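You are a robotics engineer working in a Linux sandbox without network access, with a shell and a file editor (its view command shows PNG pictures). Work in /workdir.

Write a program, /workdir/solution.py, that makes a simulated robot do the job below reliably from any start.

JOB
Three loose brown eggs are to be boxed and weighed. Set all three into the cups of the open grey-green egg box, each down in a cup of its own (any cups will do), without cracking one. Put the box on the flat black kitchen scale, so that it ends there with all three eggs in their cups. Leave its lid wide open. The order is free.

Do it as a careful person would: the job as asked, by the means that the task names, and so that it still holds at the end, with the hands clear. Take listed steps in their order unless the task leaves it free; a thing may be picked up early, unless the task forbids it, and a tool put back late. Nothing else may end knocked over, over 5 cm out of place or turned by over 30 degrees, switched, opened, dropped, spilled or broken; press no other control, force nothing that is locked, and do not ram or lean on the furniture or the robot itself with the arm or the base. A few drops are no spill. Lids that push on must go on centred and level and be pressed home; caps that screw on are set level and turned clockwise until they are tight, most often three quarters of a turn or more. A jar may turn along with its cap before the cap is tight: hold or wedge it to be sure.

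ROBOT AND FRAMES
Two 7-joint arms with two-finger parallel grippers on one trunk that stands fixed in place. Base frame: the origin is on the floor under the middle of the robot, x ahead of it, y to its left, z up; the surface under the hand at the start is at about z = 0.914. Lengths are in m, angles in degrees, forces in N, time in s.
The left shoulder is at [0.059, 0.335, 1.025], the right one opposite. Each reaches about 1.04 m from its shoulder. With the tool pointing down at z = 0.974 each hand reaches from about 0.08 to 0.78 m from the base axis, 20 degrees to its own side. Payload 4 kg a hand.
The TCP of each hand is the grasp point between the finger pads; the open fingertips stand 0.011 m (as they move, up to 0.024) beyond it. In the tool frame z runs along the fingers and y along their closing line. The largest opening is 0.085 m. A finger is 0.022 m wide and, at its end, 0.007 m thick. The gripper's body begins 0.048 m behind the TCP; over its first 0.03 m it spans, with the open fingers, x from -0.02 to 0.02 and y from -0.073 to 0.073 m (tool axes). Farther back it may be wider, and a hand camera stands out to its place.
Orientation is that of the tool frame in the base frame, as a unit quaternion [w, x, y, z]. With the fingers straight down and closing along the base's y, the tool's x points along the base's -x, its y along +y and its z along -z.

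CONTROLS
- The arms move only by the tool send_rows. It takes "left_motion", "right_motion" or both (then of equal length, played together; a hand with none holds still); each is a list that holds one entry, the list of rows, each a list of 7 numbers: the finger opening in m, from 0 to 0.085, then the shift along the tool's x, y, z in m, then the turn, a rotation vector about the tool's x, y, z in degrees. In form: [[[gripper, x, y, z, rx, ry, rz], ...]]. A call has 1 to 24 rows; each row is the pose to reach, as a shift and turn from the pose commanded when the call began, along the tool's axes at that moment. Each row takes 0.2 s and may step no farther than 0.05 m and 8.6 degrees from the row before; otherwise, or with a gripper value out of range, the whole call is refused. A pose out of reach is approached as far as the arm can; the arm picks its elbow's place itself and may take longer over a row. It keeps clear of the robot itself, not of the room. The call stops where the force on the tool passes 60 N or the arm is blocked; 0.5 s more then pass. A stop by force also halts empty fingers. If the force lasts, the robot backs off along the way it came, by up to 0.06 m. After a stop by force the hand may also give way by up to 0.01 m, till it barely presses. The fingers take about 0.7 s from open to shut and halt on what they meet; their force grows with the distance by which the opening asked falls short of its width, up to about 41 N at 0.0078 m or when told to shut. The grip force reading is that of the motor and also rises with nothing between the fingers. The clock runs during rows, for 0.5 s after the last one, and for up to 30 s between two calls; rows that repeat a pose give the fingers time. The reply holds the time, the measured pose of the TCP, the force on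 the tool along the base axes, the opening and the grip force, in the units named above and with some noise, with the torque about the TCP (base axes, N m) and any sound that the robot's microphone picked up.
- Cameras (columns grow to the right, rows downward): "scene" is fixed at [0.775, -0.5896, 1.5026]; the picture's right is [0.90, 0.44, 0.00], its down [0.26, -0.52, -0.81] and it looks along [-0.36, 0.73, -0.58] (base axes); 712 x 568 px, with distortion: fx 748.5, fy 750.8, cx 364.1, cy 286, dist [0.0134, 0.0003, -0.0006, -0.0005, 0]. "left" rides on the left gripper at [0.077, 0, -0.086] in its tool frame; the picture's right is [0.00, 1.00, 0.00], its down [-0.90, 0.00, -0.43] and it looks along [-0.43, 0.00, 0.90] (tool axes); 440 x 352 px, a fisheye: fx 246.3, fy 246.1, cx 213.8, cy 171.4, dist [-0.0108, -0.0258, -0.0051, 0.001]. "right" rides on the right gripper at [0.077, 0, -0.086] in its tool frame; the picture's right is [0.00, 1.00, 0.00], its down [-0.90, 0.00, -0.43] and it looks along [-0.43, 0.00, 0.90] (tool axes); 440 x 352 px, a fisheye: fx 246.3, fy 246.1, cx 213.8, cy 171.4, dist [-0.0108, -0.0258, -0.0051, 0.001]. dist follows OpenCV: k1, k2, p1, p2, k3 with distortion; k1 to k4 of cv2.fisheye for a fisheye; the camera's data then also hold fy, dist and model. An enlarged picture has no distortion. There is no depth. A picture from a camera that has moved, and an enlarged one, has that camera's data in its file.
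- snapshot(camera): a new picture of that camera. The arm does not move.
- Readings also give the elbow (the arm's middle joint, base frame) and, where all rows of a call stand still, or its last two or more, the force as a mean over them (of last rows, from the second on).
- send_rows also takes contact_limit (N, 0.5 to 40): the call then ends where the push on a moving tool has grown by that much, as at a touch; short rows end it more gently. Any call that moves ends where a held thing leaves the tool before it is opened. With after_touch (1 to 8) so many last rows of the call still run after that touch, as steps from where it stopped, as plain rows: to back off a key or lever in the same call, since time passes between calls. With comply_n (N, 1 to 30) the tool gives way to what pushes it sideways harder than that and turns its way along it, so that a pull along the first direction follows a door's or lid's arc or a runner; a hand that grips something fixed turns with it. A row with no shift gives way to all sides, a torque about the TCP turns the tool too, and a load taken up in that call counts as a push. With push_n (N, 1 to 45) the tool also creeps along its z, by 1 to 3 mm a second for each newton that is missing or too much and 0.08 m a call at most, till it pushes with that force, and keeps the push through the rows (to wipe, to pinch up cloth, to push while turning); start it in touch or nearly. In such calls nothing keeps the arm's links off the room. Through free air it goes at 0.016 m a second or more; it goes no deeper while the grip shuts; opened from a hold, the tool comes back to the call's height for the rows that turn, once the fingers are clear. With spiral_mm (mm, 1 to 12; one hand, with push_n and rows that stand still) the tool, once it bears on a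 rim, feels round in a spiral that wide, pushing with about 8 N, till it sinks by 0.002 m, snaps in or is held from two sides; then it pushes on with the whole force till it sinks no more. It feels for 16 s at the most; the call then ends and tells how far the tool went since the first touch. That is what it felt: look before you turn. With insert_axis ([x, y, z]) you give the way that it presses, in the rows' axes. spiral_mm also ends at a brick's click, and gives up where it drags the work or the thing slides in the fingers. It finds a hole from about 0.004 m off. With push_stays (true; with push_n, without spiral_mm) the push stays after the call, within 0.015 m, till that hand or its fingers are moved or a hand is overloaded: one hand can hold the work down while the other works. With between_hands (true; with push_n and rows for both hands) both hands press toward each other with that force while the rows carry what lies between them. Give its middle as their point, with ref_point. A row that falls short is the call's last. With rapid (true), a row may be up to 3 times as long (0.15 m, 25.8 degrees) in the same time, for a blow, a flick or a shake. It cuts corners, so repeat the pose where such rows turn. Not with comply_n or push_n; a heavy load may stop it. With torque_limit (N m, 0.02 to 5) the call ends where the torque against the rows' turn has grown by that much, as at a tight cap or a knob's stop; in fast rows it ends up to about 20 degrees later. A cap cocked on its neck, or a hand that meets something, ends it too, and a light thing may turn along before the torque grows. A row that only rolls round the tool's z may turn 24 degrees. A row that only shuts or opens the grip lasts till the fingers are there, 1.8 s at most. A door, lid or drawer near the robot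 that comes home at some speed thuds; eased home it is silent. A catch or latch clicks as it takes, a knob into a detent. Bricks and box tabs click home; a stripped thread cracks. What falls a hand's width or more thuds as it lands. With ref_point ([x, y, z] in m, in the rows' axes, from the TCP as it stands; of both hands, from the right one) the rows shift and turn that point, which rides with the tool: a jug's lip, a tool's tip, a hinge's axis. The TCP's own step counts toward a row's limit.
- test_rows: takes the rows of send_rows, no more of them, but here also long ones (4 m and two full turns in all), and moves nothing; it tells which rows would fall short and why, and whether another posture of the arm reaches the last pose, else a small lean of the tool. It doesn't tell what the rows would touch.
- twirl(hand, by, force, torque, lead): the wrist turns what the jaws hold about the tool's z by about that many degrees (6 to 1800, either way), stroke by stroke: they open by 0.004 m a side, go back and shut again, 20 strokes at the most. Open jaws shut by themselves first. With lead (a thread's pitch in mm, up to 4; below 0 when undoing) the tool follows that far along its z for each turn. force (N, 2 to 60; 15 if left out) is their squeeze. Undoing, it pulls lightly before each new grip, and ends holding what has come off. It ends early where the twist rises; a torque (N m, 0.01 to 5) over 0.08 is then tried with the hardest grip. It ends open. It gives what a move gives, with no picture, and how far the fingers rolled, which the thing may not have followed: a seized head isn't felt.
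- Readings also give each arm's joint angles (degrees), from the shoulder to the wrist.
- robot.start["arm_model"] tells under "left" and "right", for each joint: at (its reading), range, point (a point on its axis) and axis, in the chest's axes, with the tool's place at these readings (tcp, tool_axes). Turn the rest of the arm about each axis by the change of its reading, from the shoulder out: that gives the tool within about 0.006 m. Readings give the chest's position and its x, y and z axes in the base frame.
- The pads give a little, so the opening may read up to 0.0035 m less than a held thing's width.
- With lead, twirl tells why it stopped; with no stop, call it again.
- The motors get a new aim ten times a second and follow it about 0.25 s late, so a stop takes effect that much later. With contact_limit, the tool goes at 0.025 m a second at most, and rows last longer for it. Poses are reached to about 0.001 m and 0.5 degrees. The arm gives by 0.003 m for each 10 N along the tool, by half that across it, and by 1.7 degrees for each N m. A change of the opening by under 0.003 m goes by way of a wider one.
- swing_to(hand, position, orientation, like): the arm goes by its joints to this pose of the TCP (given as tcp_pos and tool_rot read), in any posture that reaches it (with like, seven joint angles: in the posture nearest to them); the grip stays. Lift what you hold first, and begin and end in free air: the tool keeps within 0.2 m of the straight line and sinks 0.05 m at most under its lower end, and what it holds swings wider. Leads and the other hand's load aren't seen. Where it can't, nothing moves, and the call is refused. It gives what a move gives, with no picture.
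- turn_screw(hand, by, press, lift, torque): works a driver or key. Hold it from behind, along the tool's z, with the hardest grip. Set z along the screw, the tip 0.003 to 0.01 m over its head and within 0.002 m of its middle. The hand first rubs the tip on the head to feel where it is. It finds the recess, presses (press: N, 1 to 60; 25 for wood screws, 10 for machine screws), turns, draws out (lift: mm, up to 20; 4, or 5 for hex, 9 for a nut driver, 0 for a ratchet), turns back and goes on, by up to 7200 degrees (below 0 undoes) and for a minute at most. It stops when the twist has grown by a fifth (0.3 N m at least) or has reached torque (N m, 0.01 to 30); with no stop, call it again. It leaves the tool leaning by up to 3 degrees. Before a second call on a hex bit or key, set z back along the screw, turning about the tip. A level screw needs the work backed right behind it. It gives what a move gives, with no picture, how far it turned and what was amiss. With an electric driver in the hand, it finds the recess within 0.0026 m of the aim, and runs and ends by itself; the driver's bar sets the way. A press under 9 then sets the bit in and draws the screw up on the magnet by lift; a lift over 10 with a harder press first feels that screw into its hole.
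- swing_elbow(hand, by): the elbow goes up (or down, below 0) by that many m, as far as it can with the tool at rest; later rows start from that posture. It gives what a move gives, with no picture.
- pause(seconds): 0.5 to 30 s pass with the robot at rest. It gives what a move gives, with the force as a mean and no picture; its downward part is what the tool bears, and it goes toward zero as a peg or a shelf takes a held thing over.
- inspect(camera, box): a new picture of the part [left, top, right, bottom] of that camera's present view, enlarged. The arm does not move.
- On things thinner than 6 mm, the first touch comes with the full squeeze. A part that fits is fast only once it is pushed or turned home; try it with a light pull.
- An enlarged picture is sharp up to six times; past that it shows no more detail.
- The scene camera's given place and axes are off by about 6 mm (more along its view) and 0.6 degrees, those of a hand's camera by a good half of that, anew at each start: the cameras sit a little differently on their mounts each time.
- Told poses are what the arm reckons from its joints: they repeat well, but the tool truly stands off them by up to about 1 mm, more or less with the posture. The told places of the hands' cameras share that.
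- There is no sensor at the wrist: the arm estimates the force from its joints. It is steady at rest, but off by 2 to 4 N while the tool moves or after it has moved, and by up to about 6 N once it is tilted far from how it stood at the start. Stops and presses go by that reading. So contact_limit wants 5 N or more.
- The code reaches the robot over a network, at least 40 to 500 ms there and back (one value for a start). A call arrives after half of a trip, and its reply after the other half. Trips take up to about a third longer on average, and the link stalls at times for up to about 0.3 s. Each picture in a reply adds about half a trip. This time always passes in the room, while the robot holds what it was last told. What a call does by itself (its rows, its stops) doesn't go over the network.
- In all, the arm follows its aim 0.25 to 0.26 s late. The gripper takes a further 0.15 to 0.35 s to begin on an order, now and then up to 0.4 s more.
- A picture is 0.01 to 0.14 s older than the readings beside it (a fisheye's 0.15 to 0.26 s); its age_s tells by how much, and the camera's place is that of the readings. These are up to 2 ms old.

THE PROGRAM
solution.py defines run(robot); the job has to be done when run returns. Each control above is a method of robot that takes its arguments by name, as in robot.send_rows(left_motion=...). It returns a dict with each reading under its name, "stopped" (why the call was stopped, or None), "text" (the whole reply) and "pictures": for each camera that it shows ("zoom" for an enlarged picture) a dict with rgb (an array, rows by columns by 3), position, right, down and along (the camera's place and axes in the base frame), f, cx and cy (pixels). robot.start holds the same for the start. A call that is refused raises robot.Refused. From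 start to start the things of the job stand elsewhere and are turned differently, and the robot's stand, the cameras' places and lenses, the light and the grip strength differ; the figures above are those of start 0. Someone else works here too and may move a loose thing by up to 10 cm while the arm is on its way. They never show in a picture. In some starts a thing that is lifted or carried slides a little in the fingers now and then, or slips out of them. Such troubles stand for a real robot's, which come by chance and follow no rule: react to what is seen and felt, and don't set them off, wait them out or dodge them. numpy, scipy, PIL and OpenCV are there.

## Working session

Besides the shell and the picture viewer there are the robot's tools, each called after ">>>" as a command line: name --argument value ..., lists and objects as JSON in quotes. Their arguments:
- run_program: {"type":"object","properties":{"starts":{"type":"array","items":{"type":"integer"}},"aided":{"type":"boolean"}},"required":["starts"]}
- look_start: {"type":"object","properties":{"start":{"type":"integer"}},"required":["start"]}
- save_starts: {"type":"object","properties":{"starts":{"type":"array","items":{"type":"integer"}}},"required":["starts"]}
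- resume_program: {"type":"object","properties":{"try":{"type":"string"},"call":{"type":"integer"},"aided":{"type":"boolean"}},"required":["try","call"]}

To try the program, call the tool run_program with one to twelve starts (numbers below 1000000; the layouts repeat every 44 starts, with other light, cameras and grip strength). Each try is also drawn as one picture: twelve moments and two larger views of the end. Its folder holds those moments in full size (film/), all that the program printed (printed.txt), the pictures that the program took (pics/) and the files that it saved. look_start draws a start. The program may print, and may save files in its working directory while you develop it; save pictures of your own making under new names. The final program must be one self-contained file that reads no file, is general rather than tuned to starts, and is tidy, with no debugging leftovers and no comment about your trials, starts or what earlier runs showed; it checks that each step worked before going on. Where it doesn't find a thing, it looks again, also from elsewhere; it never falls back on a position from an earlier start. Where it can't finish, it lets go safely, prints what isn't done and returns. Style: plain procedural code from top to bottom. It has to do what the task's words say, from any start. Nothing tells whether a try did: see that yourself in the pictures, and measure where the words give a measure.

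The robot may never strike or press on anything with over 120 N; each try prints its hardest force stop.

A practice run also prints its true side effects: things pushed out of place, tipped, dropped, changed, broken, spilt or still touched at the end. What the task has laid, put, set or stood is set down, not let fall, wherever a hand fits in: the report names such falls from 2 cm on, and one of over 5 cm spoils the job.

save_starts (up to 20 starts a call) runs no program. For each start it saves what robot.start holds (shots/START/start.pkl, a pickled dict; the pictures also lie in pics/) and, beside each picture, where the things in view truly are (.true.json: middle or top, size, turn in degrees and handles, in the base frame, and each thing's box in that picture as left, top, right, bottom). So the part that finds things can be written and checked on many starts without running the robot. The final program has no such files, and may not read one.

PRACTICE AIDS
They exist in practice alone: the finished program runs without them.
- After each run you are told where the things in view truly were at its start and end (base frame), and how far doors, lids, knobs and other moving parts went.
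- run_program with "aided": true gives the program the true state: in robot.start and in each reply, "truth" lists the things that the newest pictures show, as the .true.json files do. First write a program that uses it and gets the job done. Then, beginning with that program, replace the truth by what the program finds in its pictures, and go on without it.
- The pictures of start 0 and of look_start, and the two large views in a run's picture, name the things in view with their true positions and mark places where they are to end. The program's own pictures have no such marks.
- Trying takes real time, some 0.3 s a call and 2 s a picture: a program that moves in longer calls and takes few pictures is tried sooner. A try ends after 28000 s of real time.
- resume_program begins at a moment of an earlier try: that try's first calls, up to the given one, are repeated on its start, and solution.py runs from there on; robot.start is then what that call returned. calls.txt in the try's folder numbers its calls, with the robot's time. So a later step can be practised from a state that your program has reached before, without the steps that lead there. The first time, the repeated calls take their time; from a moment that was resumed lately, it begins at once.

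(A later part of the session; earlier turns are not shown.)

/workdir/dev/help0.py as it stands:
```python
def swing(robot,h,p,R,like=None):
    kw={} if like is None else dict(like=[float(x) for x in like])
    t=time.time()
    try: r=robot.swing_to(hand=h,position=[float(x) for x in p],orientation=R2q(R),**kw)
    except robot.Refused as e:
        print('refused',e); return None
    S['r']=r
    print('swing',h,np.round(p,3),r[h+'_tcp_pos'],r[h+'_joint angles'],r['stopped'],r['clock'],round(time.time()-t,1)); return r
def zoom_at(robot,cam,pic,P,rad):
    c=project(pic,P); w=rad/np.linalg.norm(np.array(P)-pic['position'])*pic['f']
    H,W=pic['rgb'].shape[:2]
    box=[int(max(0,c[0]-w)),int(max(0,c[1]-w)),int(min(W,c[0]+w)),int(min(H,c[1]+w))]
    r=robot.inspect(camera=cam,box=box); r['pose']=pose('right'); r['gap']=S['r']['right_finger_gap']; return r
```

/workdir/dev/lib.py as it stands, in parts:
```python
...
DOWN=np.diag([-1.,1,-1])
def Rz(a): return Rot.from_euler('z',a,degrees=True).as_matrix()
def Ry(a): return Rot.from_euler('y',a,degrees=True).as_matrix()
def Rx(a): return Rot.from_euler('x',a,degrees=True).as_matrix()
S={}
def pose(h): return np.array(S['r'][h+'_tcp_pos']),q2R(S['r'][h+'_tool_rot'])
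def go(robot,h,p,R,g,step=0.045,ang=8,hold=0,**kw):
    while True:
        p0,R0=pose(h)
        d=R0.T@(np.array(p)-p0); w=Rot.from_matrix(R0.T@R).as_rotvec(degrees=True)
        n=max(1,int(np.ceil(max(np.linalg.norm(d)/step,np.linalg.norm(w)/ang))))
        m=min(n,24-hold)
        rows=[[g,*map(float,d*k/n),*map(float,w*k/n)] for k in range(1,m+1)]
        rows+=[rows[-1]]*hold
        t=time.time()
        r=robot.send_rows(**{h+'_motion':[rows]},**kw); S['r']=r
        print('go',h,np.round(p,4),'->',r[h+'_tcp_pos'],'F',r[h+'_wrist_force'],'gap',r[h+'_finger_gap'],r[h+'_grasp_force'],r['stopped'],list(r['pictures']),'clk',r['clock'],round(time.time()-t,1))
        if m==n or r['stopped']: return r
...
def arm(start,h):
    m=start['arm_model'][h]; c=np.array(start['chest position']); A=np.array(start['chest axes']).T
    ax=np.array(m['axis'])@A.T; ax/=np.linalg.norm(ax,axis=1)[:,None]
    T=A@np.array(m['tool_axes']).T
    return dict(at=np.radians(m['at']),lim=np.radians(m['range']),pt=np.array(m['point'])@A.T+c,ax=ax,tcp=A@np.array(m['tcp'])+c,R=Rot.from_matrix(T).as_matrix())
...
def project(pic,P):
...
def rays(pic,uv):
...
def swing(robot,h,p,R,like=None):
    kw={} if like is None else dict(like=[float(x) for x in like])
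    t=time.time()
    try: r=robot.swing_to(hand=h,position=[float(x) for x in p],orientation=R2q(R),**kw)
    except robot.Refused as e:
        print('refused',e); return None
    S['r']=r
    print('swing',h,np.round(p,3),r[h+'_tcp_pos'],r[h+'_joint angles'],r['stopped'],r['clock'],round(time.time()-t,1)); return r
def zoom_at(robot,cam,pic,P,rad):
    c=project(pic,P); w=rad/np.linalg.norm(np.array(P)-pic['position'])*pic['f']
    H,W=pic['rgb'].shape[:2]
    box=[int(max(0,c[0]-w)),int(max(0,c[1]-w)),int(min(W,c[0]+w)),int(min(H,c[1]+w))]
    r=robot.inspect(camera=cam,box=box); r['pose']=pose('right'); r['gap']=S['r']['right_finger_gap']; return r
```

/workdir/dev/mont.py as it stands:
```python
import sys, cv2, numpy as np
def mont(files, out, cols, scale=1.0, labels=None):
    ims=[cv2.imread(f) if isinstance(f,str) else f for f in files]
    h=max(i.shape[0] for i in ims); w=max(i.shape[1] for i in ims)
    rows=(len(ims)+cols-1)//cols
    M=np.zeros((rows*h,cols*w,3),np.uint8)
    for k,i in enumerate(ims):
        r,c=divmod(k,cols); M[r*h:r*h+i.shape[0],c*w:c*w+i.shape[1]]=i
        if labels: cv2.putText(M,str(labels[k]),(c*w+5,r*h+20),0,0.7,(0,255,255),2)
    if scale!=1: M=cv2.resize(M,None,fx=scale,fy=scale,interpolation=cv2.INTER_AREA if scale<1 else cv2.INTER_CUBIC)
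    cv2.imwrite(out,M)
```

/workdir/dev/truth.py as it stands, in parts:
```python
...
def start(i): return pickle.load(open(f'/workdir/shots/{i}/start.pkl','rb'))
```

>>> run_program --starts '[0]'

```text
start 0: the program ran to its end; ended at 55 s after 42 calls; force stops 0; side effects: eggs doesn't lie flat; picture: runs/006_start0/film.png
truly, at the start (base frame, m): egg middle [0.518, -0.094, 0.934], turned 111.0 degrees; egg box middle [0.696, -0.039, 0.943], turned 74.0 degrees; egg middle [0.534, 0.113, 0.933], turned 66.0 degrees; egg middle [0.386, -0.197, 0.933], turned -9.0 degrees; kitchen scale pan top [0.673, 0.23, 0.932], turned -90.0 degrees; kitchen scale tare button middle [0.569, 0.175, 0.933], slid to -0.0 (shut 0.0, open 0.002); tea towel middle [0.399, 0.31, 0.917], its own corners [[0.304, 0.172, 0.915], [0.31, 0.171, 0.917], [0.31, 0.181, 0.918], [0.307, 0.182, 0.919]], 26% lying open; egg box lid middle [0.587, -0.007, 0.935], turned to 150.0 degrees (shut 0.0, open 150.0); kitchen scale middle [0.655, 0.23, 0.923], turned -90.0 degrees; skimmer middle [0.715, -0.385, 0.923], turned 1.0 degrees; oven glove middle [0.699, 0.471, 0.928], turned 5.0 degrees
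truly, at the end (base frame, m): egg middle [0.518, -0.094, 0.934], turned 111.0 degrees; egg box middle [0.696, -0.039, 0.943], turned 74.0 degrees; egg middle [0.534, 0.113, 0.933], turned 66.0 degrees; egg middle [0.386, -0.197, 0.933], turned -9.0 degrees; kitchen scale pan top [0.673, 0.23, 0.932], turned -90.0 degrees; egg box lid middle [0.587, -0.007, 0.935], turned to 150.0 degrees (shut 0.0, open 150.0); kitchen scale tare button middle [0.569, 0.175, 0.933], slid to -0.0 (shut 0.0, open 0.002); tea towel middle [0.399, 0.31, 0.917], its own corners [[0.304, 0.172, 0.915], [0.31, 0.171, 0.917], [0.31, 0.181, 0.918], [0.307, 0.182, 0.919]], 26% lying open; kitchen scale middle [0.655, 0.23, 0.923], turned -90.0 degrees; trivet middle [0.44, 0.62, 0.923], turned -90.0 degrees; skimmer middle [0.715, -0.385, 0.923], turned 1.0 degrees; dip dish middle [0.93, -0.05, 0.929], turned -90.0 degrees; oven glove middle [0.699, 0.471, 0.928], turned 5.0 degrees
truly, parts that move: kitchen scale tare button slides from 0 (shut) to 2 (open) mm: -0 at the start, -0 to -0 on the way, -0 at the end; egg box lid turns from 0 (shut) to 150 (open) degrees: 150 at the start, 150 to 150 on the way, 150 at the end; tomato ketchup bottle flip lid turns from 0 (shut) to 150 (open) degrees: -0 at the start, -0 to -0 on the way, -0 at the end; dial turns from 0 (shut) to 355 (open) degrees: 0 at the start, 0 to 0 on the way, 0 at the end
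go left [0.35 0.4  1.2 ] -> [0.3497, 0.4003, 1.2009] F [0.1, -1.2, -0.5] gap 0.0851 0.1 None [] clk 3.4 4.3
swing right [ 0.515 -0.194  1.093] [0.515, -0.1936, 1.0932] [18.4, 27.6, -32.6, 76.8, 46.8, 95.3, 159.5] None 6.1 3.4
go right [ 0.5152 -0.1941  1.0931] -> [0.5152, -0.1948, 1.0932] F [-0.6, -1.1, -1.6] gap 0.0851 0.1 None [] clk 7.9 3.0
go right [ 0.5152 -0.1941  1.0931] -> [0.5154, -0.1937, 1.093] F [0.5, -2.1, -2.0] gap 0.0419 0.0 None [] clk 9.9 2.1
go right [ 0.5152 -0.1941  1.0931] -> [0.5151, -0.1946, 1.0928] F [-0.3, -1.0, -2.8] gap 0.0 32.7 None [] clk 11.9 2.4
swing right [ 0.515 -0.194  1.093] [0.5152, -0.1942, 1.0929] [56.0, 25.0, 27.9, 78.6, 24.4, 82.3, 87.7] None 16.3 7.1
go right [ 0.5152 -0.1941  1.0931] -> [0.5153, -0.1941, 1.093] F [-0.6, -1.3, -1.5] gap 0.0851 0.1 None [] clk 18.1 2.2
go right [ 0.5152 -0.1941  1.0931] -> [0.5154, -0.1941, 1.0931] F [-0.5, -0.8, -1.8] gap 0.0605 0.1 None [] clk 20.1 2.1
go right [ 0.5152 -0.1941  1.0931] -> [0.5153, -0.1939, 1.0931] F [-0.3, -0.6, -1.7] gap 0.0424 0.1 None [] clk 22.0 2.0
go right [ 0.5152 -0.1941  1.0931] -> [0.5147, -0.1943, 1.0927] F [0.2, -0.8, -2.1] gap 0.0 33.3 None [] clk 23.9 2.5
go right [ 0.5152 -0.1941  1.0931] -> [0.5152, -0.1943, 1.0935] F [0.4, -1.1, -2.7] gap 0.0851 0.0 None [] clk 25.8 2.1
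swing right [ 0.635 -0.029  1.094] [0.6351, -0.0297, 1.0937] [54.5, 35.2, 42.6, 60.4, -14.7, 68.5, -19.8] None 32.0 7.6
swing right [0.613 0.034 1.049] [0.613, 0.0342, 1.0489] [64.8, 62.7, 52.9, 30.3, 4.7, 95.2, -84.9] None 37.6 5.2
swing right [ 0.634 -0.084  1.061] [0.6339, -0.0839, 1.0613] [-26.3, 40.7, -65.1, 82.2, 17.9, 43.7, 29.7] None 46.1 9.1
swing right [ 0.555 -0.049  1.014] [0.5544, -0.0486, 1.0143] [42.3, 25.6, -7.1, 129.9, -48.3, -54.1, 21.4] None 53.1 7.2
```

```bash
cd /workdir/dev; cat > grid.py <<'E'
import pickle,cv2,numpy as np
from lib import *
from mont import mont
out=pickle.load(open('../runs/006_start0/out.pkl','rb'))
def rect(r,axes,ulim,vlim,res=4000,off=0):
    pic=r['pictures']['zoom']; p,R=r['pose']
    u=np.arange(ulim[0],ulim[1],1/res); v=np.arange(vlim[0],vlim[1],1/res)
    U,V=np.meshgrid(u,v)
    P=p+U[...,None]*R[:,axes]+V[...,None]*R[:,2]+off*R[:,1-axes]
    uv=project(pic,P).astype(np.float32)
    im=cv2.remap(pic['rgb'][...,::-1],uv[...,0],uv[...,1],cv2.INTER_LINEAR)
    im=(255*(im/255.)**0.55).astype(np.uint8)
    for a in np.arange(np.ceil(ulim[0]*100),ulim[1]*100):
        x=int((a/100-ulim[0])*res); 
        for b in np.arange(np.ceil(vlim[0]*100),vlim[1]*100):
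            y=int((b/100-vlim[0])*res); cv2.circle(im,(x,y),1 if a and b else 2,(0,255,255) if a and b else (0,0,255),-1)
            if a==np.ceil(ulim[0]*100): cv2.putText(im,str(int(b)),(2,y+4),0,0.4,(255,255,0),1)
        cv2.putText(im,str(int(a)),(x-6,12),0,0.4,(255,255,0),1)
    return im
if __name__=='__main__':
    for i,r in enumerate(out): print(i,list(r['pictures']),r.get('gap'))
    mont([rect(out[2],0,(-0.1,0.12),(-0.19,0.04)),rect(out[5],1,(-0.11,0.11),(-0.19,0.04))],'a.png',2)
    mont([rect(out[i],a,(-0.06,0.06),(-0.07,0.04),5000) for i,a in [(1,0),(3,0),(4,0),(7,1),(9,1),(10,1)]],'b.png',3)
E
python3 grid.py
```

```text
0 ['zoom'] 0.0851
1 ['zoom'] 0.0851
2 ['zoom'] 0.0419
3 ['zoom'] 0.0419
4 ['zoom'] 0.0
5 ['zoom'] 0.0851
6 ['zoom'] 0.0851
7 ['zoom'] 0.0605
8 ['zoom'] 0.0424
9 ['zoom'] 0.0424
10 ['zoom'] 0.0
11 ['right'] None
12 ['zoom'] 0.0851
13 ['zoom'] 0.0851
14 ['right'] None
15 ['zoom'] 0.0851
16 ['zoom'] 0.0851
17 ['right'] None
18 ['zoom'] 0.0851
19 ['zoom'] 0.0851
20 ['right'] None
21 ['zoom'] 0.0851
22 ['zoom'] 0.0851
```

View /workdir/dev/a.png

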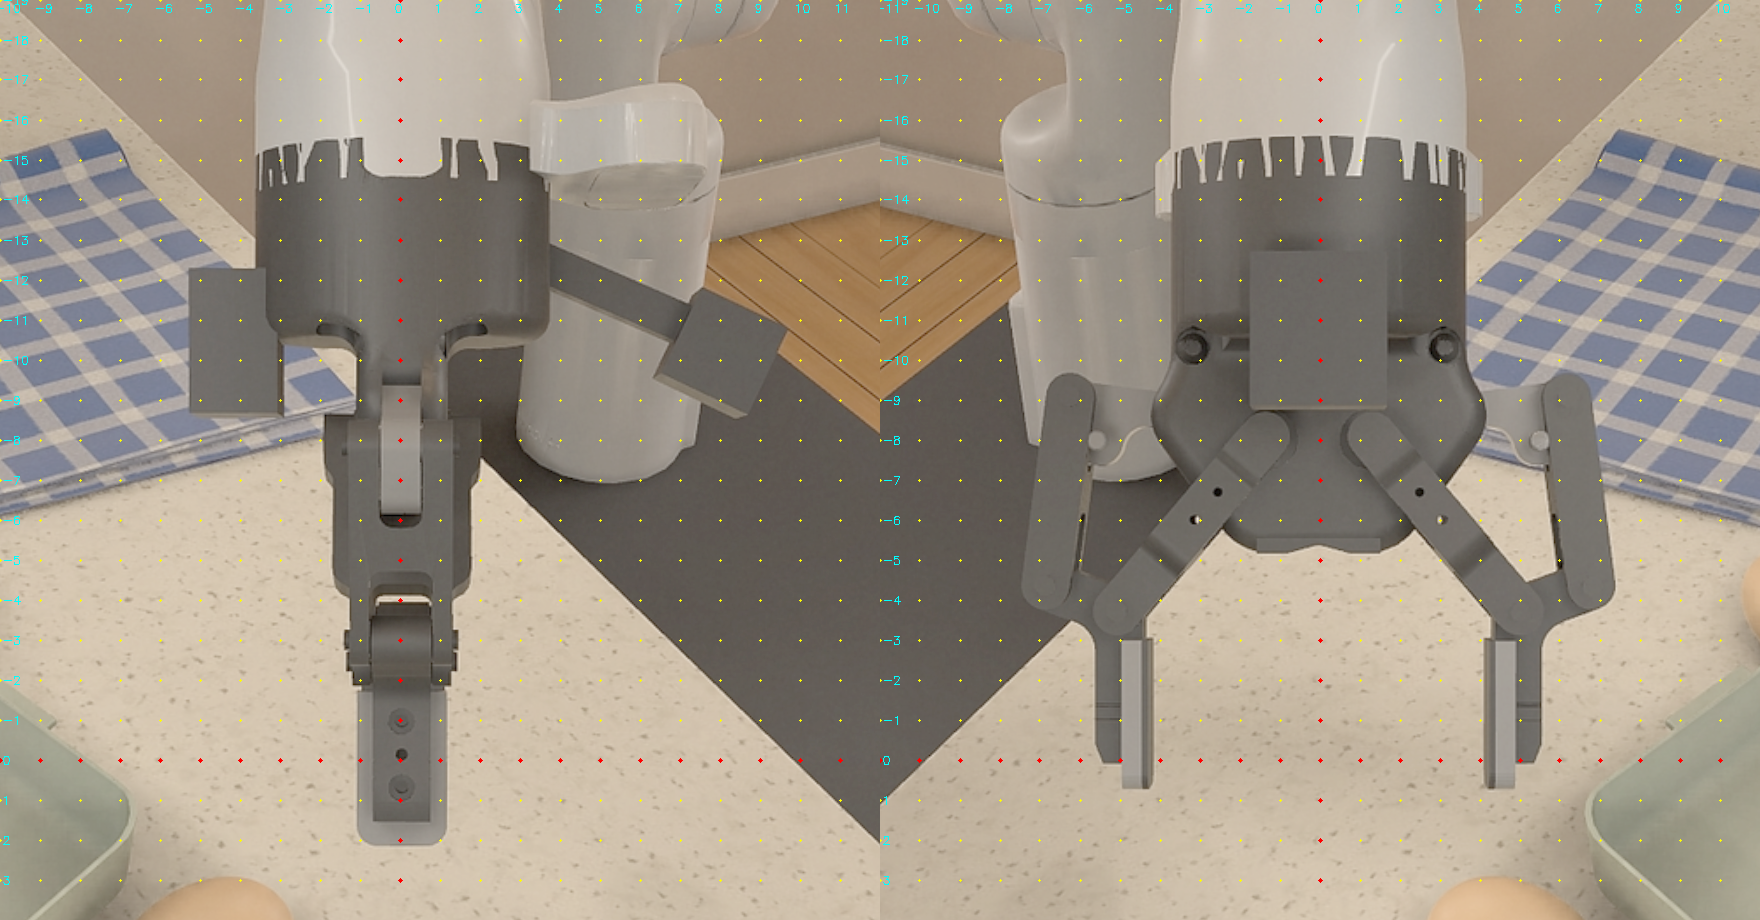

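View /workdir/dev/b.png

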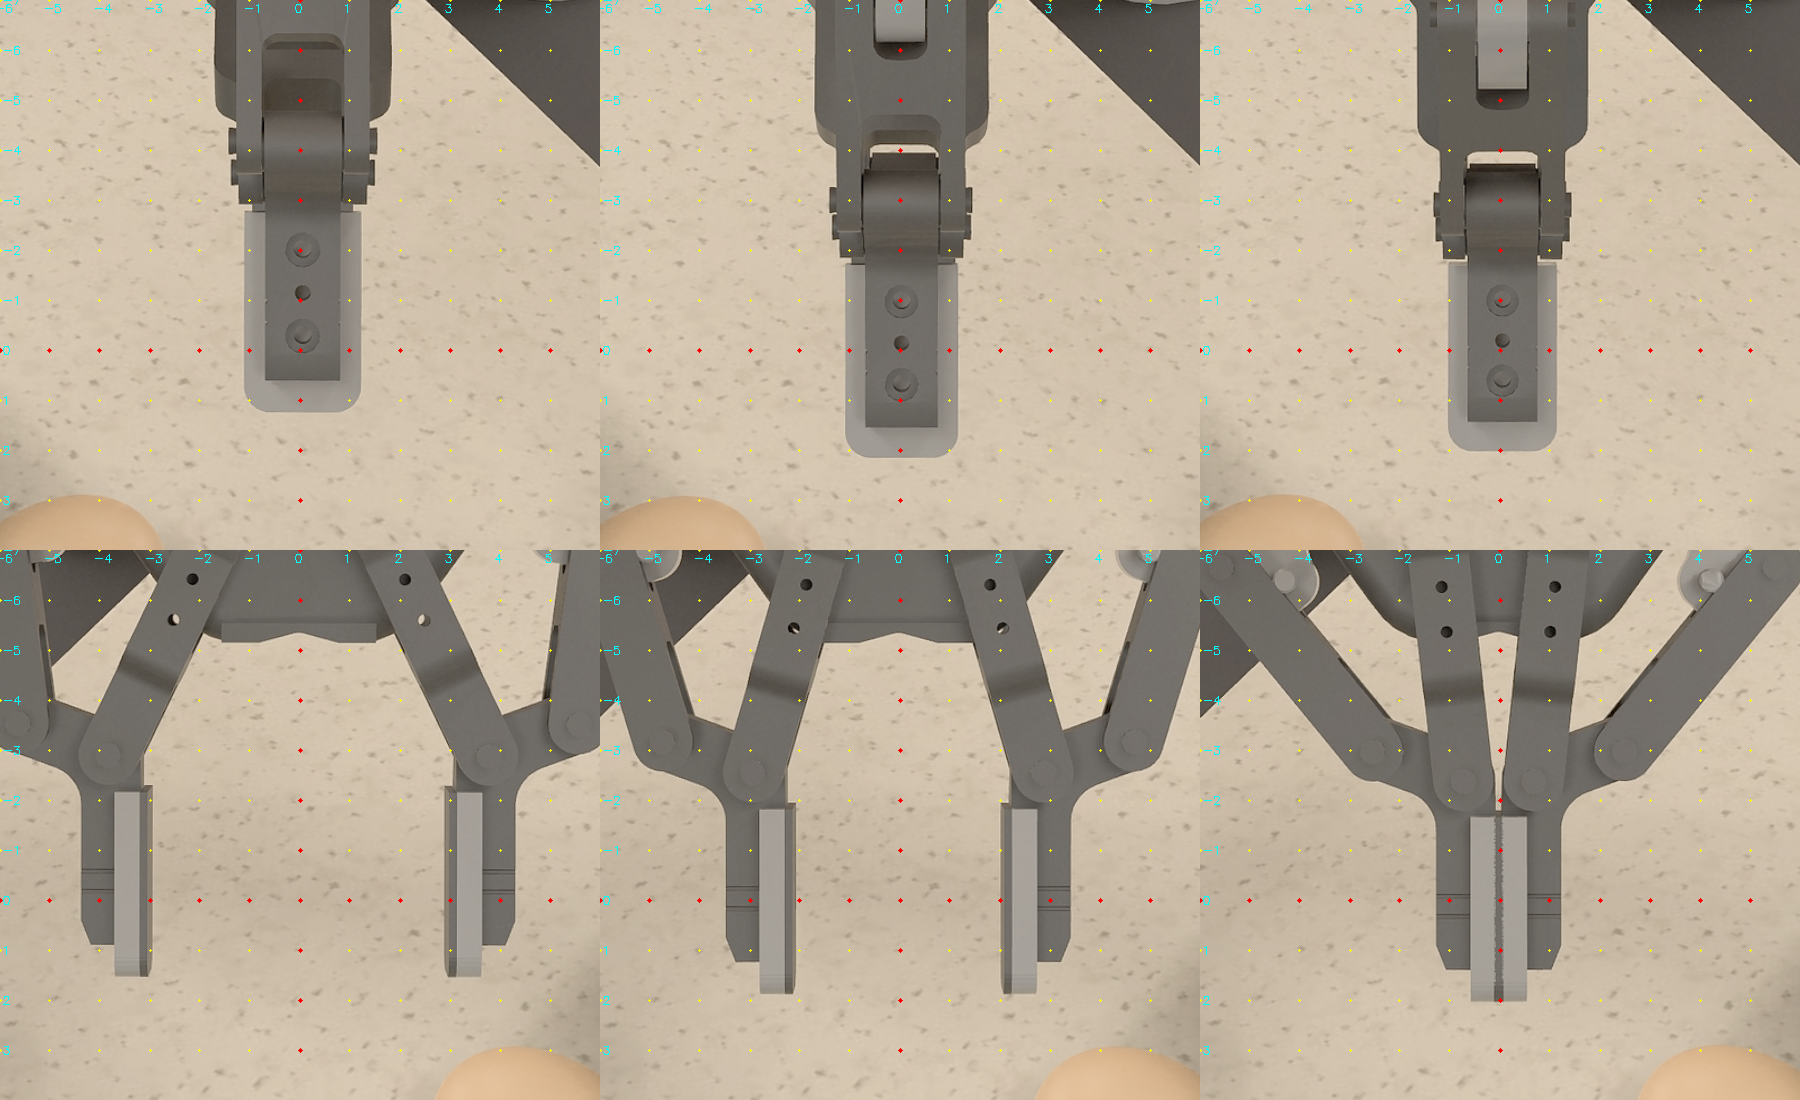

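```bash
cd /workdir/dev; python3 -c "
import pickle
from mont import mont
out=pickle.load(open('../runs/006_start0/out.pkl','rb'))
ims=[list(out[i]['pictures'].values())[0]['rgb'][...,::-1] for i in [11,14,17,20,12,15,18,21,13,16,19,22]]
mont(ims,'a.png',4)
"
```

```text
(no output)
```

View /workdir/dev/a.png

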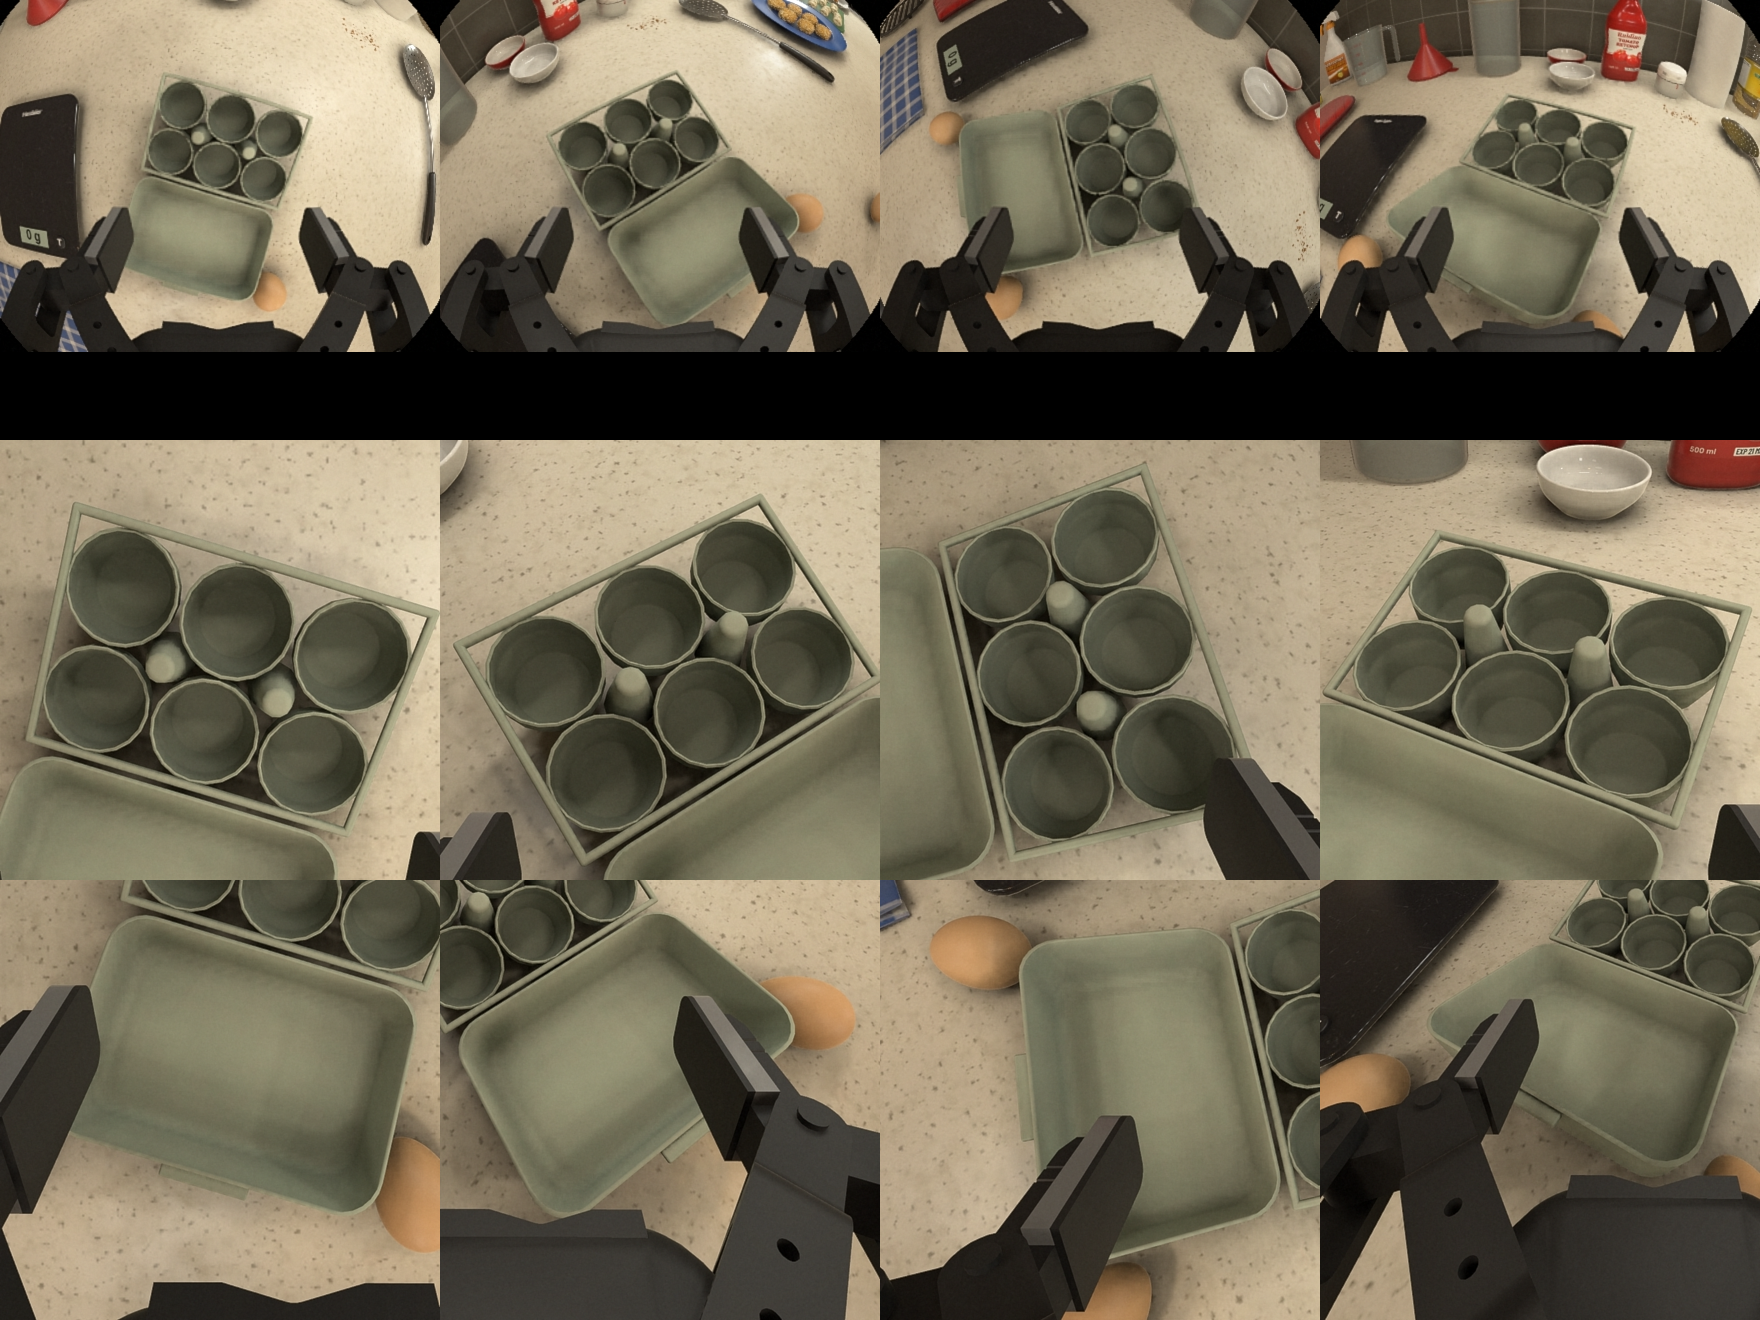

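```bash
cd /workdir/dev; cat > geo.py <<'E'
import pickle,cv2,numpy as np
from lib import *
from mont import mont
out=pickle.load(open('../runs/006_start0/out.pkl','rb'))
Z={i:out[i]['pictures']['zoom'] for i in [12,15,18,21,13,16,19,22]}
Rb=Rz(74)@Rx(-16); c=np.array([0.696,-0.039,0.943]); o=c-Rb[:,2]*0.017
def tri(obs):
    A=np.zeros((3,3)); b=np.zeros(3); L=[]
    for i,(u,v) in obs.items():
        k=list(Z).index(i); u-=440*(k%4); v-=440*(1+k//4)
        d=rays(Z[i],[u,v]); M=np.eye(3)-np.outer(d,d); A+=M; b+=M@Z[i]['position']; L.append((M,Z[i]['position']))
    P=np.linalg.solve(A,b); return P,[round(1000*np.linalg.norm(M@(P-p)),1) for M,p in L]
for n,obs in dict(fl={12:(77,506),15:(457,646),18:(1144,465),21:(1438,535)},fr={12:(437,613),15:(759,498),21:(1748,610)},bl={12:(30,738),15:(587,861),18:(943,545),21:(1324,692)},br={12:(347,830),15:(877,679),18:(1011,857),21:(1675,824)},
  p1={12:(163,666),15:(630,681),18:(1060,596),21:(1477,613)},p2={12:(277,701),15:(732,622),18:(1093,714),21:(1589,645)},tabA={13:(158,1174),19:(1016,1054)},tabB={13:(245,1200),19:(1023,1141),16:(668,1161)}).items():
    P,e=tri(obs); print(n,np.round(P,4),np.round(Rb.T@(P-o),4),e)
def rect(pic,O,U,V,ulim,vlim,res=4500):
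    u=np.arange(ulim[0],ulim[1],1/res); v=np.arange(vlim[0],vlim[1],1/res)
    a,b=np.meshgrid(u,v); P=O+a[...,None]*U+b[...,None]*V
    uv=project(pic,P).astype(np.float32)
    im=cv2.remap(pic['rgb'][...,::-1],uv[...,0],uv[...,1],cv2.INTER_CUBIC)
    for a in np.arange(np.ceil(ulim[0]*100),ulim[1]*100):
        x=int((a/100-ulim[0])*res); 
        for b in np.arange(np.ceil(vlim[0]*100),vlim[1]*100):
            y=int((b/100-vlim[0])*res); cv2.circle(im,(x,y),1 if a and b else 2,(0,255,255) if a and b else (0,0,255),-1)
            if a==np.ceil(ulim[0]*100): cv2.putText(im,str(int(b)),(2,y+4),0,0.4,(255,255,0),1)
        cv2.putText(im,str(int(a)),(x-6,12),0,0.4,(255,255,0),1)
    return im
H=o+Rb@[0,0.0545,0.034]; Rl=Rb@Rx(30)
print(H, Rb.T@(np.array([0.642,-0.023,0.946])-o))
mont([rect(Z[i],o+Rb[:,2]*0.034,Rb[:,0],Rb[:,1],(-0.09,0.09),(-0.065,0.065)) for i in (12,18)]+[rect(Z[i],H,Rl[:,0],Rl[:,1],(-0.09,0.09),(-0.01,0.12)) for i in (13,19)],'a.png',2)
E
python3 geo.py
```

```text
fl [0.7619 0.0204 0.9743] [ 0.0752 -0.0538  0.0341] [np.float64(1.4), np.float64(1.6), np.float64(2.7), np.float64(1.0)]
fr [ 0.7181 -0.1286  0.9737] [-0.0801 -0.0526  0.0338] [np.float64(1.1), np.float64(1.4), np.float64(0.6)]
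bl [0.6661 0.0482 0.9462] [0.0756 0.0498 0.0346] [np.float64(1.8), np.float64(2.7), np.float64(2.2), np.float64(1.8)]
br [ 0.6228 -0.099   0.9449] [-0.0778  0.0512  0.0337] [np.float64(2.3), np.float64(2.0), np.float64(2.3), np.float64(0.7)]
p1 [ 0.6956 -0.0145  0.9745] [ 0.0235 -0.0018  0.0493] [np.float64(2.2), np.float64(1.8), np.float64(1.3), np.float64(0.9)]
p2 [ 0.6815 -0.0632  0.9743] [-0.0272 -0.0016  0.0491] [np.float64(1.4), np.float64(1.1), np.float64(1.0), np.float64(1.1)]
tabA [0.55   0.0229 0.9811] [0.0193 0.1408 0.097 ] [np.float64(0.4), np.float64(0.4)]
tabB [0.5161 0.004  0.9256] [-0.0082  0.1825  0.0512] [np.float64(16.4), np.float64(4.7), np.float64(18.9)]
[ 0.64113638 -0.02326811  0.94431921] [0.00049577 0.05330974 0.03540722]
```

View /workdir/dev/a.png

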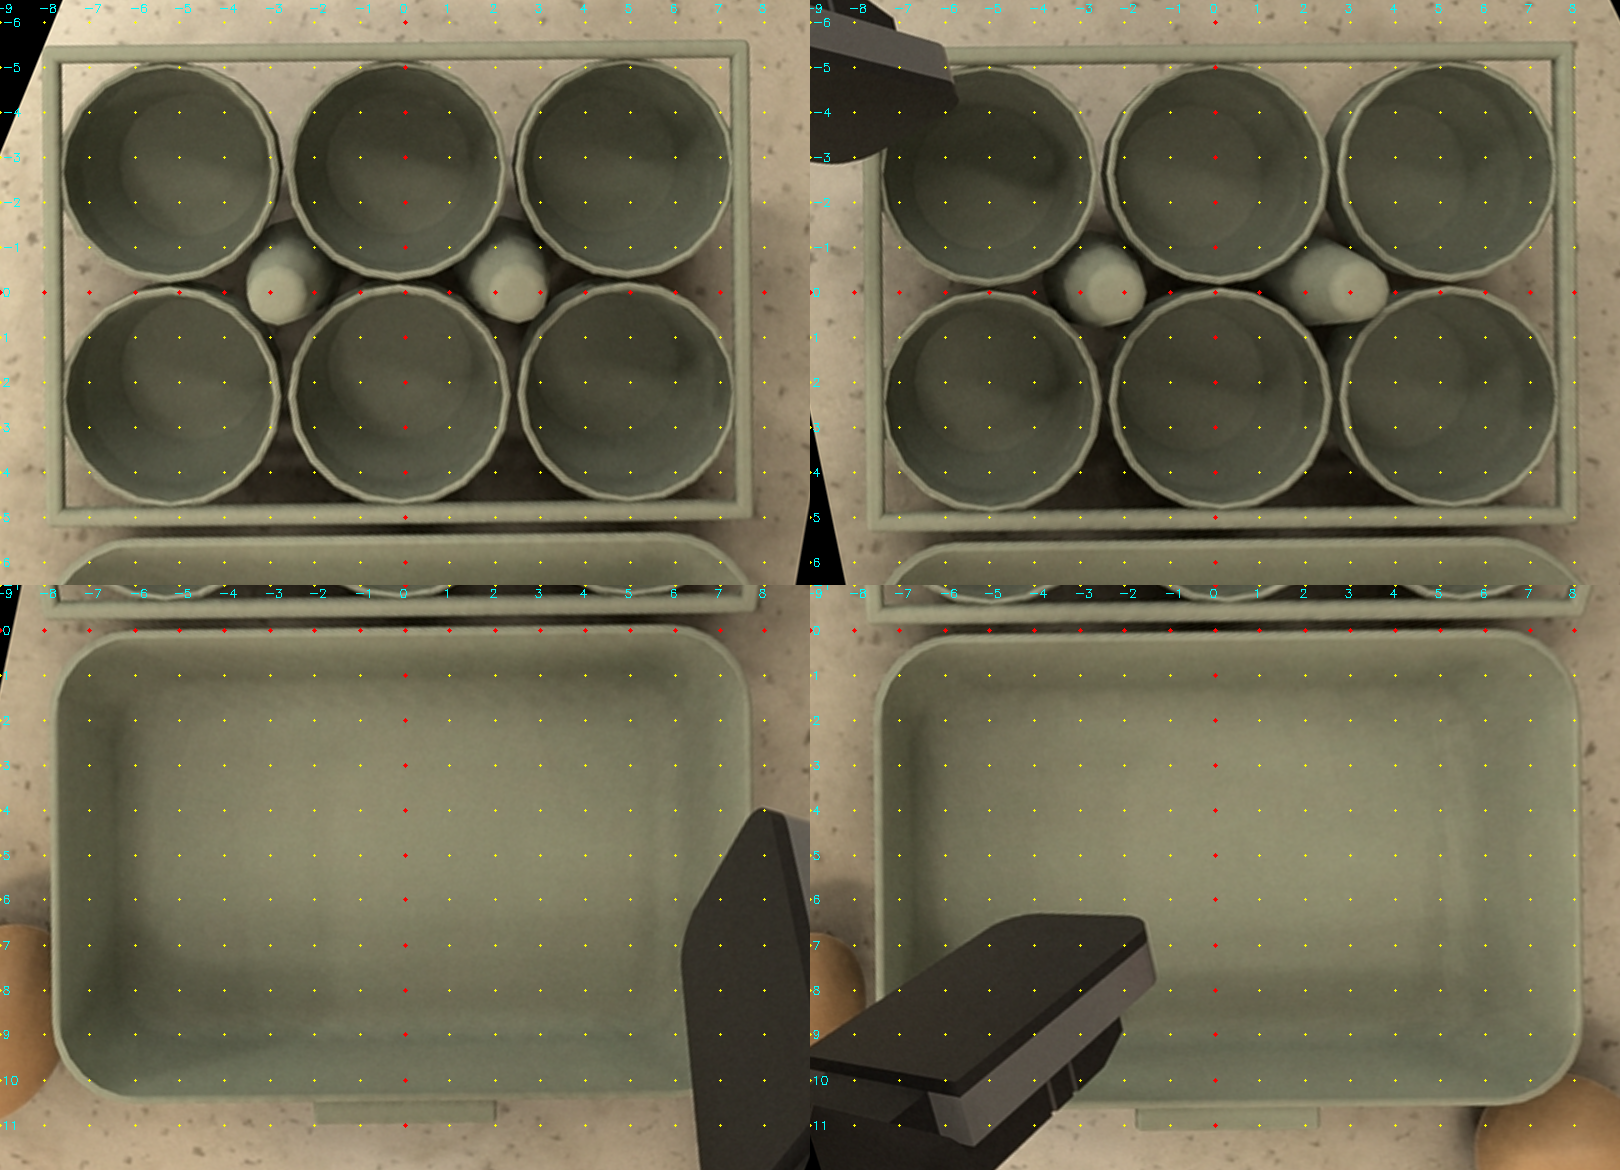

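```bash
cd /workdir; cat > dev/help1.py <<'E'
def T(name,near=None):
    L=[t for t in S['r']['truth'] if t['name']==name]
    if not L: return None
    if near is not None: L.sort(key=lambda t:np.linalg.norm(np.array(t['centre'])[:2]-np.array(near)[:2]))
    return L[0]
def show(name,near=None):
    t=T(name,near); print('   ',name,None if t is None else {k:t[k] for k in('centre','yaw','tilt','now') if k in t})
def extra(r):
    for l in r['text'].split('\n'):
        if not any(l.startswith(k) for k in('clock','left_','right_','chest','left joints','right joints')): print('   TEXT',l)
_go=go
def go(robot,h,p,R,g,**kw):
    r=_go(robot,h,p,R,g,**kw); extra(r); return r
def boxpose():
    t=T('egg box'); R=Rz(t['yaw'])@Rx(-t['tilt']); return np.array(t['centre'])-R[:,2]*0.017,R
def tool(az,tilt,cam_up=True):
    return Rz(az)@Ry(-tilt)@(Rz(180) if cam_up else np.eye(3))@DOWN
E
cd dev; cat lib0.py kin.py cam.py help0.py help1.py > lib.py; sed -i "s/r\['pose'\]=pose('right'); r\['gap'\]=S\['r'\]\['right_finger_gap'\]; //" lib.py help0.py; cd ..; cp dev/lib.py solution.py; cat >> solution.py <<'E'
def run(robot):
    S['r']=robot.start
    sc=robot.start['pictures']['scene']
    h='right'
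    go(robot,'left',[0.35,0.40,1.2],DOWN,0.085)
    # box grips
    o,Rb=boxpose()
    for name,loc,Rt in [('X back',[0.025,0.025,0.034],tool(90,25)),('Y mid',[0,0,0.034],tool(0,0)),('X front',[-0.025,-0.025,0.034],tool(-90,20))][::-1]:
        o,Rb=boxpose(); print(name)
        if name=='Y mid': Rt=tool(0,0)@Ry(0)
        R=Rb@Rt
        if name=='X back': R=Rb@tool(-90,10)
        if R[0,0]<0: R=R@Rz(180)
        p=o+Rb@loc+R[:,2]*(0.016-0.024)
        if swing(robot,h,p-0.06*R[:,2],R) is None: continue
        go(robot,h,p-0.06*R[:,2],R,0.028,hold=3)
        go(robot,h,p,R,0.028,step=0.015,contact_limit=8); show('egg box')
        go(robot,h,p,R,0.0,hold=3); show('egg box')
        zoom_at(robot,'scene',sc,o,0.12)
        go(robot,h,p+[0,0,0.04],R,0.0,step=0.015,hold=3); show('egg box'); show('egg box lid')
        zoom_at(robot,'scene',sc,o,0.12); robot.snapshot(camera=h)
        go(robot,h,p+[0,0,0.04],Rz(20)@R,0.0,hold=1); show('egg box')
        go(robot,h,p+[0,0,0.04],R,0.0,hold=1); show('egg box')
        go(robot,h,p,R,0.0,step=0.015,contact_limit=6); show('egg box')
        go(robot,h,pose(h)[0],R,0.028,hold=2); show('egg box')
        go(robot,h,p-0.07*R[:,2],R,0.028,step=0.02); show('egg box')
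    e=np.array([0.386,-0.197,0.934]); R=tool(81,0)
    swing(robot,h,e+[0,0,0.12],R)
    go(robot,h,e+[0,0,0.1],R,0.06,hold=2)
    p=e+[0,0,0.012]
    go(robot,h,p,R,0.06,step=0.02)
    for g in [0.041,0.040,0.039,0.038,0.036,0.034,0]:
        go(robot,h,p,R,0.048,hold=2)
        go(robot,h,p,R,g,hold=4); show('egg',e)
        go(robot,h,p+[0,0,0.01],R,g,step=0.01,hold=1); show('egg',e)
        go(robot,h,p,R,g,step=0.01)
    zoom_at(robot,'scene',sc,e,0.06); robot.snapshot(camera=h)
    go(robot,h,p,R,0.06,hold=2)
    go(robot,h,p+[0,0,0.1],R,0.06)
E
```

```text
(no output)
```

>>> run_program --starts '[0]' --aided true

```text
start 0: the program ran to its end; ended at 114 s after 75 calls; force stops 0; side effects: eggs egg3 broken; eggs doesn't lie flat; picture: runs/007_start0/film.png
truly, at the start (base frame, m): egg middle [0.518, -0.094, 0.934], turned 111.0 degrees; egg box middle [0.696, -0.039, 0.943], turned 74.0 degrees; egg middle [0.534, 0.113, 0.933], turned 66.0 degrees; egg middle [0.386, -0.197, 0.933], turned -9.0 degrees; kitchen scale pan top [0.673, 0.23, 0.932], turned -90.0 degrees; kitchen scale tare button middle [0.569, 0.175, 0.933], slid to -0.0 (shut 0.0, open 0.002); tea towel middle [0.399, 0.31, 0.917], its own corners [[0.304, 0.172, 0.915], [0.31, 0.171, 0.917], [0.31, 0.181, 0.918], [0.307, 0.182, 0.919]], 26% lying open; egg box lid middle [0.587, -0.007, 0.935], turned to 150.0 degrees (shut 0.0, open 150.0); kitchen scale middle [0.655, 0.23, 0.923], turned -90.0 degrees; skimmer middle [0.715, -0.385, 0.923], turned 1.0 degrees; oven glove middle [0.699, 0.471, 0.928], turned 5.0 degrees
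truly, at the end (base frame, m): egg middle [0.515, -0.101, 0.934], turned 89.0 degrees; egg box middle [0.71, -0.044, 0.943], turned 74.0 degrees; egg middle [0.534, 0.113, 0.933], turned 66.0 degrees; egg middle [7.999, -53.226, -60.004], turned -9.0 degrees; kitchen scale pan top [0.673, 0.23, 0.932], turned -90.0 degrees; tea towel middle [0.399, 0.31, 0.917], its own corners [[0.304, 0.172, 0.915], [0.31, 0.171, 0.917], [0.31, 0.181, 0.918], [0.307, 0.182, 0.919]], 26% lying open; egg box lid middle [0.601, -0.012, 0.935], turned to 150.0 degrees (shut 0.0, open 150.0); trivet middle [0.44, 0.62, 0.923], turned -90.0 degrees; skimmer middle [0.715, -0.385, 0.923], turned 1.0 degrees; kitchen scale tare button middle [0.569, 0.175, 0.933], slid to -0.0 (shut 0.0, open 0.002); raw chicken nugget middle [0.642, -0.536, 0.933], turned 94.0 degrees; kitchen scale middle [0.655, 0.23, 0.923], turned -90.0 degrees; oven glove middle [0.699, 0.471, 0.928], turned 5.0 degrees; raw chicken nugget middle [0.6, -0.57, 0.933], turned -89.0 degrees
truly, parts that move: kitchen scale tare button slides from 0 (shut) to 2 (open) mm: -0 at the start, -0 to -0 on the way, -0 at the end; egg box lid turns from 0 (shut) to 150 (open) degrees: 150 at the start, 148.5 to 150 on the way, 150 at the end; tomato ketchup bottle flip lid turns from 0 (shut) to 150 (open) degrees: -0 at the start, -0 to -0 on the way, -0 at the end; dial turns from 0 (shut) to 355 (open) degrees: 0 at the start, 0 to 0 on the way, 0 at the end
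, 0.5, -0.2] gap 0.0413 8.0 None [] clk 94.1 2.4
    egg {'centre': [0.387, -0.197, 0.933], 'yaw': -8.0, 'tilt': 98}
go right [ 0.386 -0.197  0.956] -> [0.3863, -0.1972, 0.9566] F [0.0, 0.5, -2.3] gap 0.0413 7.5 None [] clk 95.2 2.3
    egg {'centre': [0.388, -0.198, 0.944], 'yaw': -8.0, 'tilt': 98}
go right [ 0.386 -0.197  0.946] -> [0.3853, -0.1974, 0.9457] F [0.0, 0.0, -0.4] gap 0.0413 7.8 None [] clk 96.2 1.8
go right [ 0.386 -0.197  0.946] -> [0.3867, -0.1969, 0.9461] F [0.2, -0.4, -0.2] gap 0.0483 0.0 None [] clk 97.4 1.8
go right [ 0.386 -0.197  0.946] -> [0.3859, -0.1972, 0.946] F [0.2, -0.5, 0.0] gap 0.0413 19.9 None [] clk 99.0 5.6
    egg {'centre': [0.387, -0.198, 0.933], 'yaw': -9.0, 'tilt': 98}
go right [ 0.386 -0.197  0.956] -> [0.3859, -0.1972, 0.9555] F [-0.1, -0.6, -1.4] gap 0.0413 19.4 None [] clk 100.1 2.3
    egg {'centre': [0.388, -0.198, 0.943], 'yaw': -9.0, 'tilt': 97}
go right [ 0.386 -0.197  0.946] -> [0.3857, -0.1967, 0.9463] F [0.6, -1.9, -1.4] gap 0.0413 19.6 None [] clk 101.1 2.0
go right [ 0.386 -0.197  0.946] -> [0.3857, -0.1966, 0.9463] F [0.9, -1.6, -0.8] gap 0.0477 0.0 None [] clk 102.7 2.4
go right [ 0.386 -0.197  0.946] -> [0.3862, -0.1974, 0.9462] F [0.8, -1.5, -0.7] gap 0.0413 24.6 None [] clk 104.8 5.8
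    egg {'centre': [0.388, -0.197, 0.933], 'yaw': -8.0, 'tilt': 98}
go right [ 0.386 -0.197  0.956] -> [0.386, -0.1966, 0.9564] F [0.2, -1.2, -1.4] gap 0.0413 24.0 None [] clk 105.7 1.8
    egg {'centre': [0.388, -0.196, 0.943], 'yaw': -8.0, 'tilt': 98}
go right [ 0.386 -0.197  0.946] -> [0.3863, -0.1969, 0.9461] F [-0.5, -1.1, 2.3] gap 0.0413 24.1 None [] clk 106.7 1.7
go right [ 0.386 -0.197  0.946] -> [0.3863, -0.197, 0.9451] F [-0.3, -0.6, -0.5] gap 0.0477 0.0 None [] clk 107.9 1.7
go right [ 0.386 -0.197  0.946] -> [0.3857, -0.1973, 0.9465] F [-0.4, -0.2, -0.6] gap 0.0307 41.0 None [] clk 109.4 2.9
   TEXT heard: crash
    egg {'centre': [0.515, -0.101, 0.934], 'yaw': 89.0, 'tilt': 90}
go right [ 0.386 -0.197  0.956] -> [0.3856, -0.1973, 0.9559] F [0.6, -1.3, -0.6] gap 0.0307 40.6 None [] clk 110.4 6.5
    egg {'centre': [0.515, -0.101, 0.934], 'yaw': 89.0, 'tilt': 90}
go right [ 0.386 -0.197  0.946] -> [0.3859, -0.1971, 0.9456] F [0.5, -0.9, -0.7] gap 0.0307 40.2 None [] clk 111.1 1.6
go right [ 0.386 -0.197  0.946] -> [0.3867, -0.1966, 0.9459] F [0.8, -0.8, -1.3] gap 0.06 0.1 None [] clk 112.5 2.1
go right [ 0.386 -0.197  1.046] -> [0.3855, -0.1975, 1.0465] F [0.0, -0.3, -1.7] gap 0.06 0.0 None [] clk 113.8 1.8
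```

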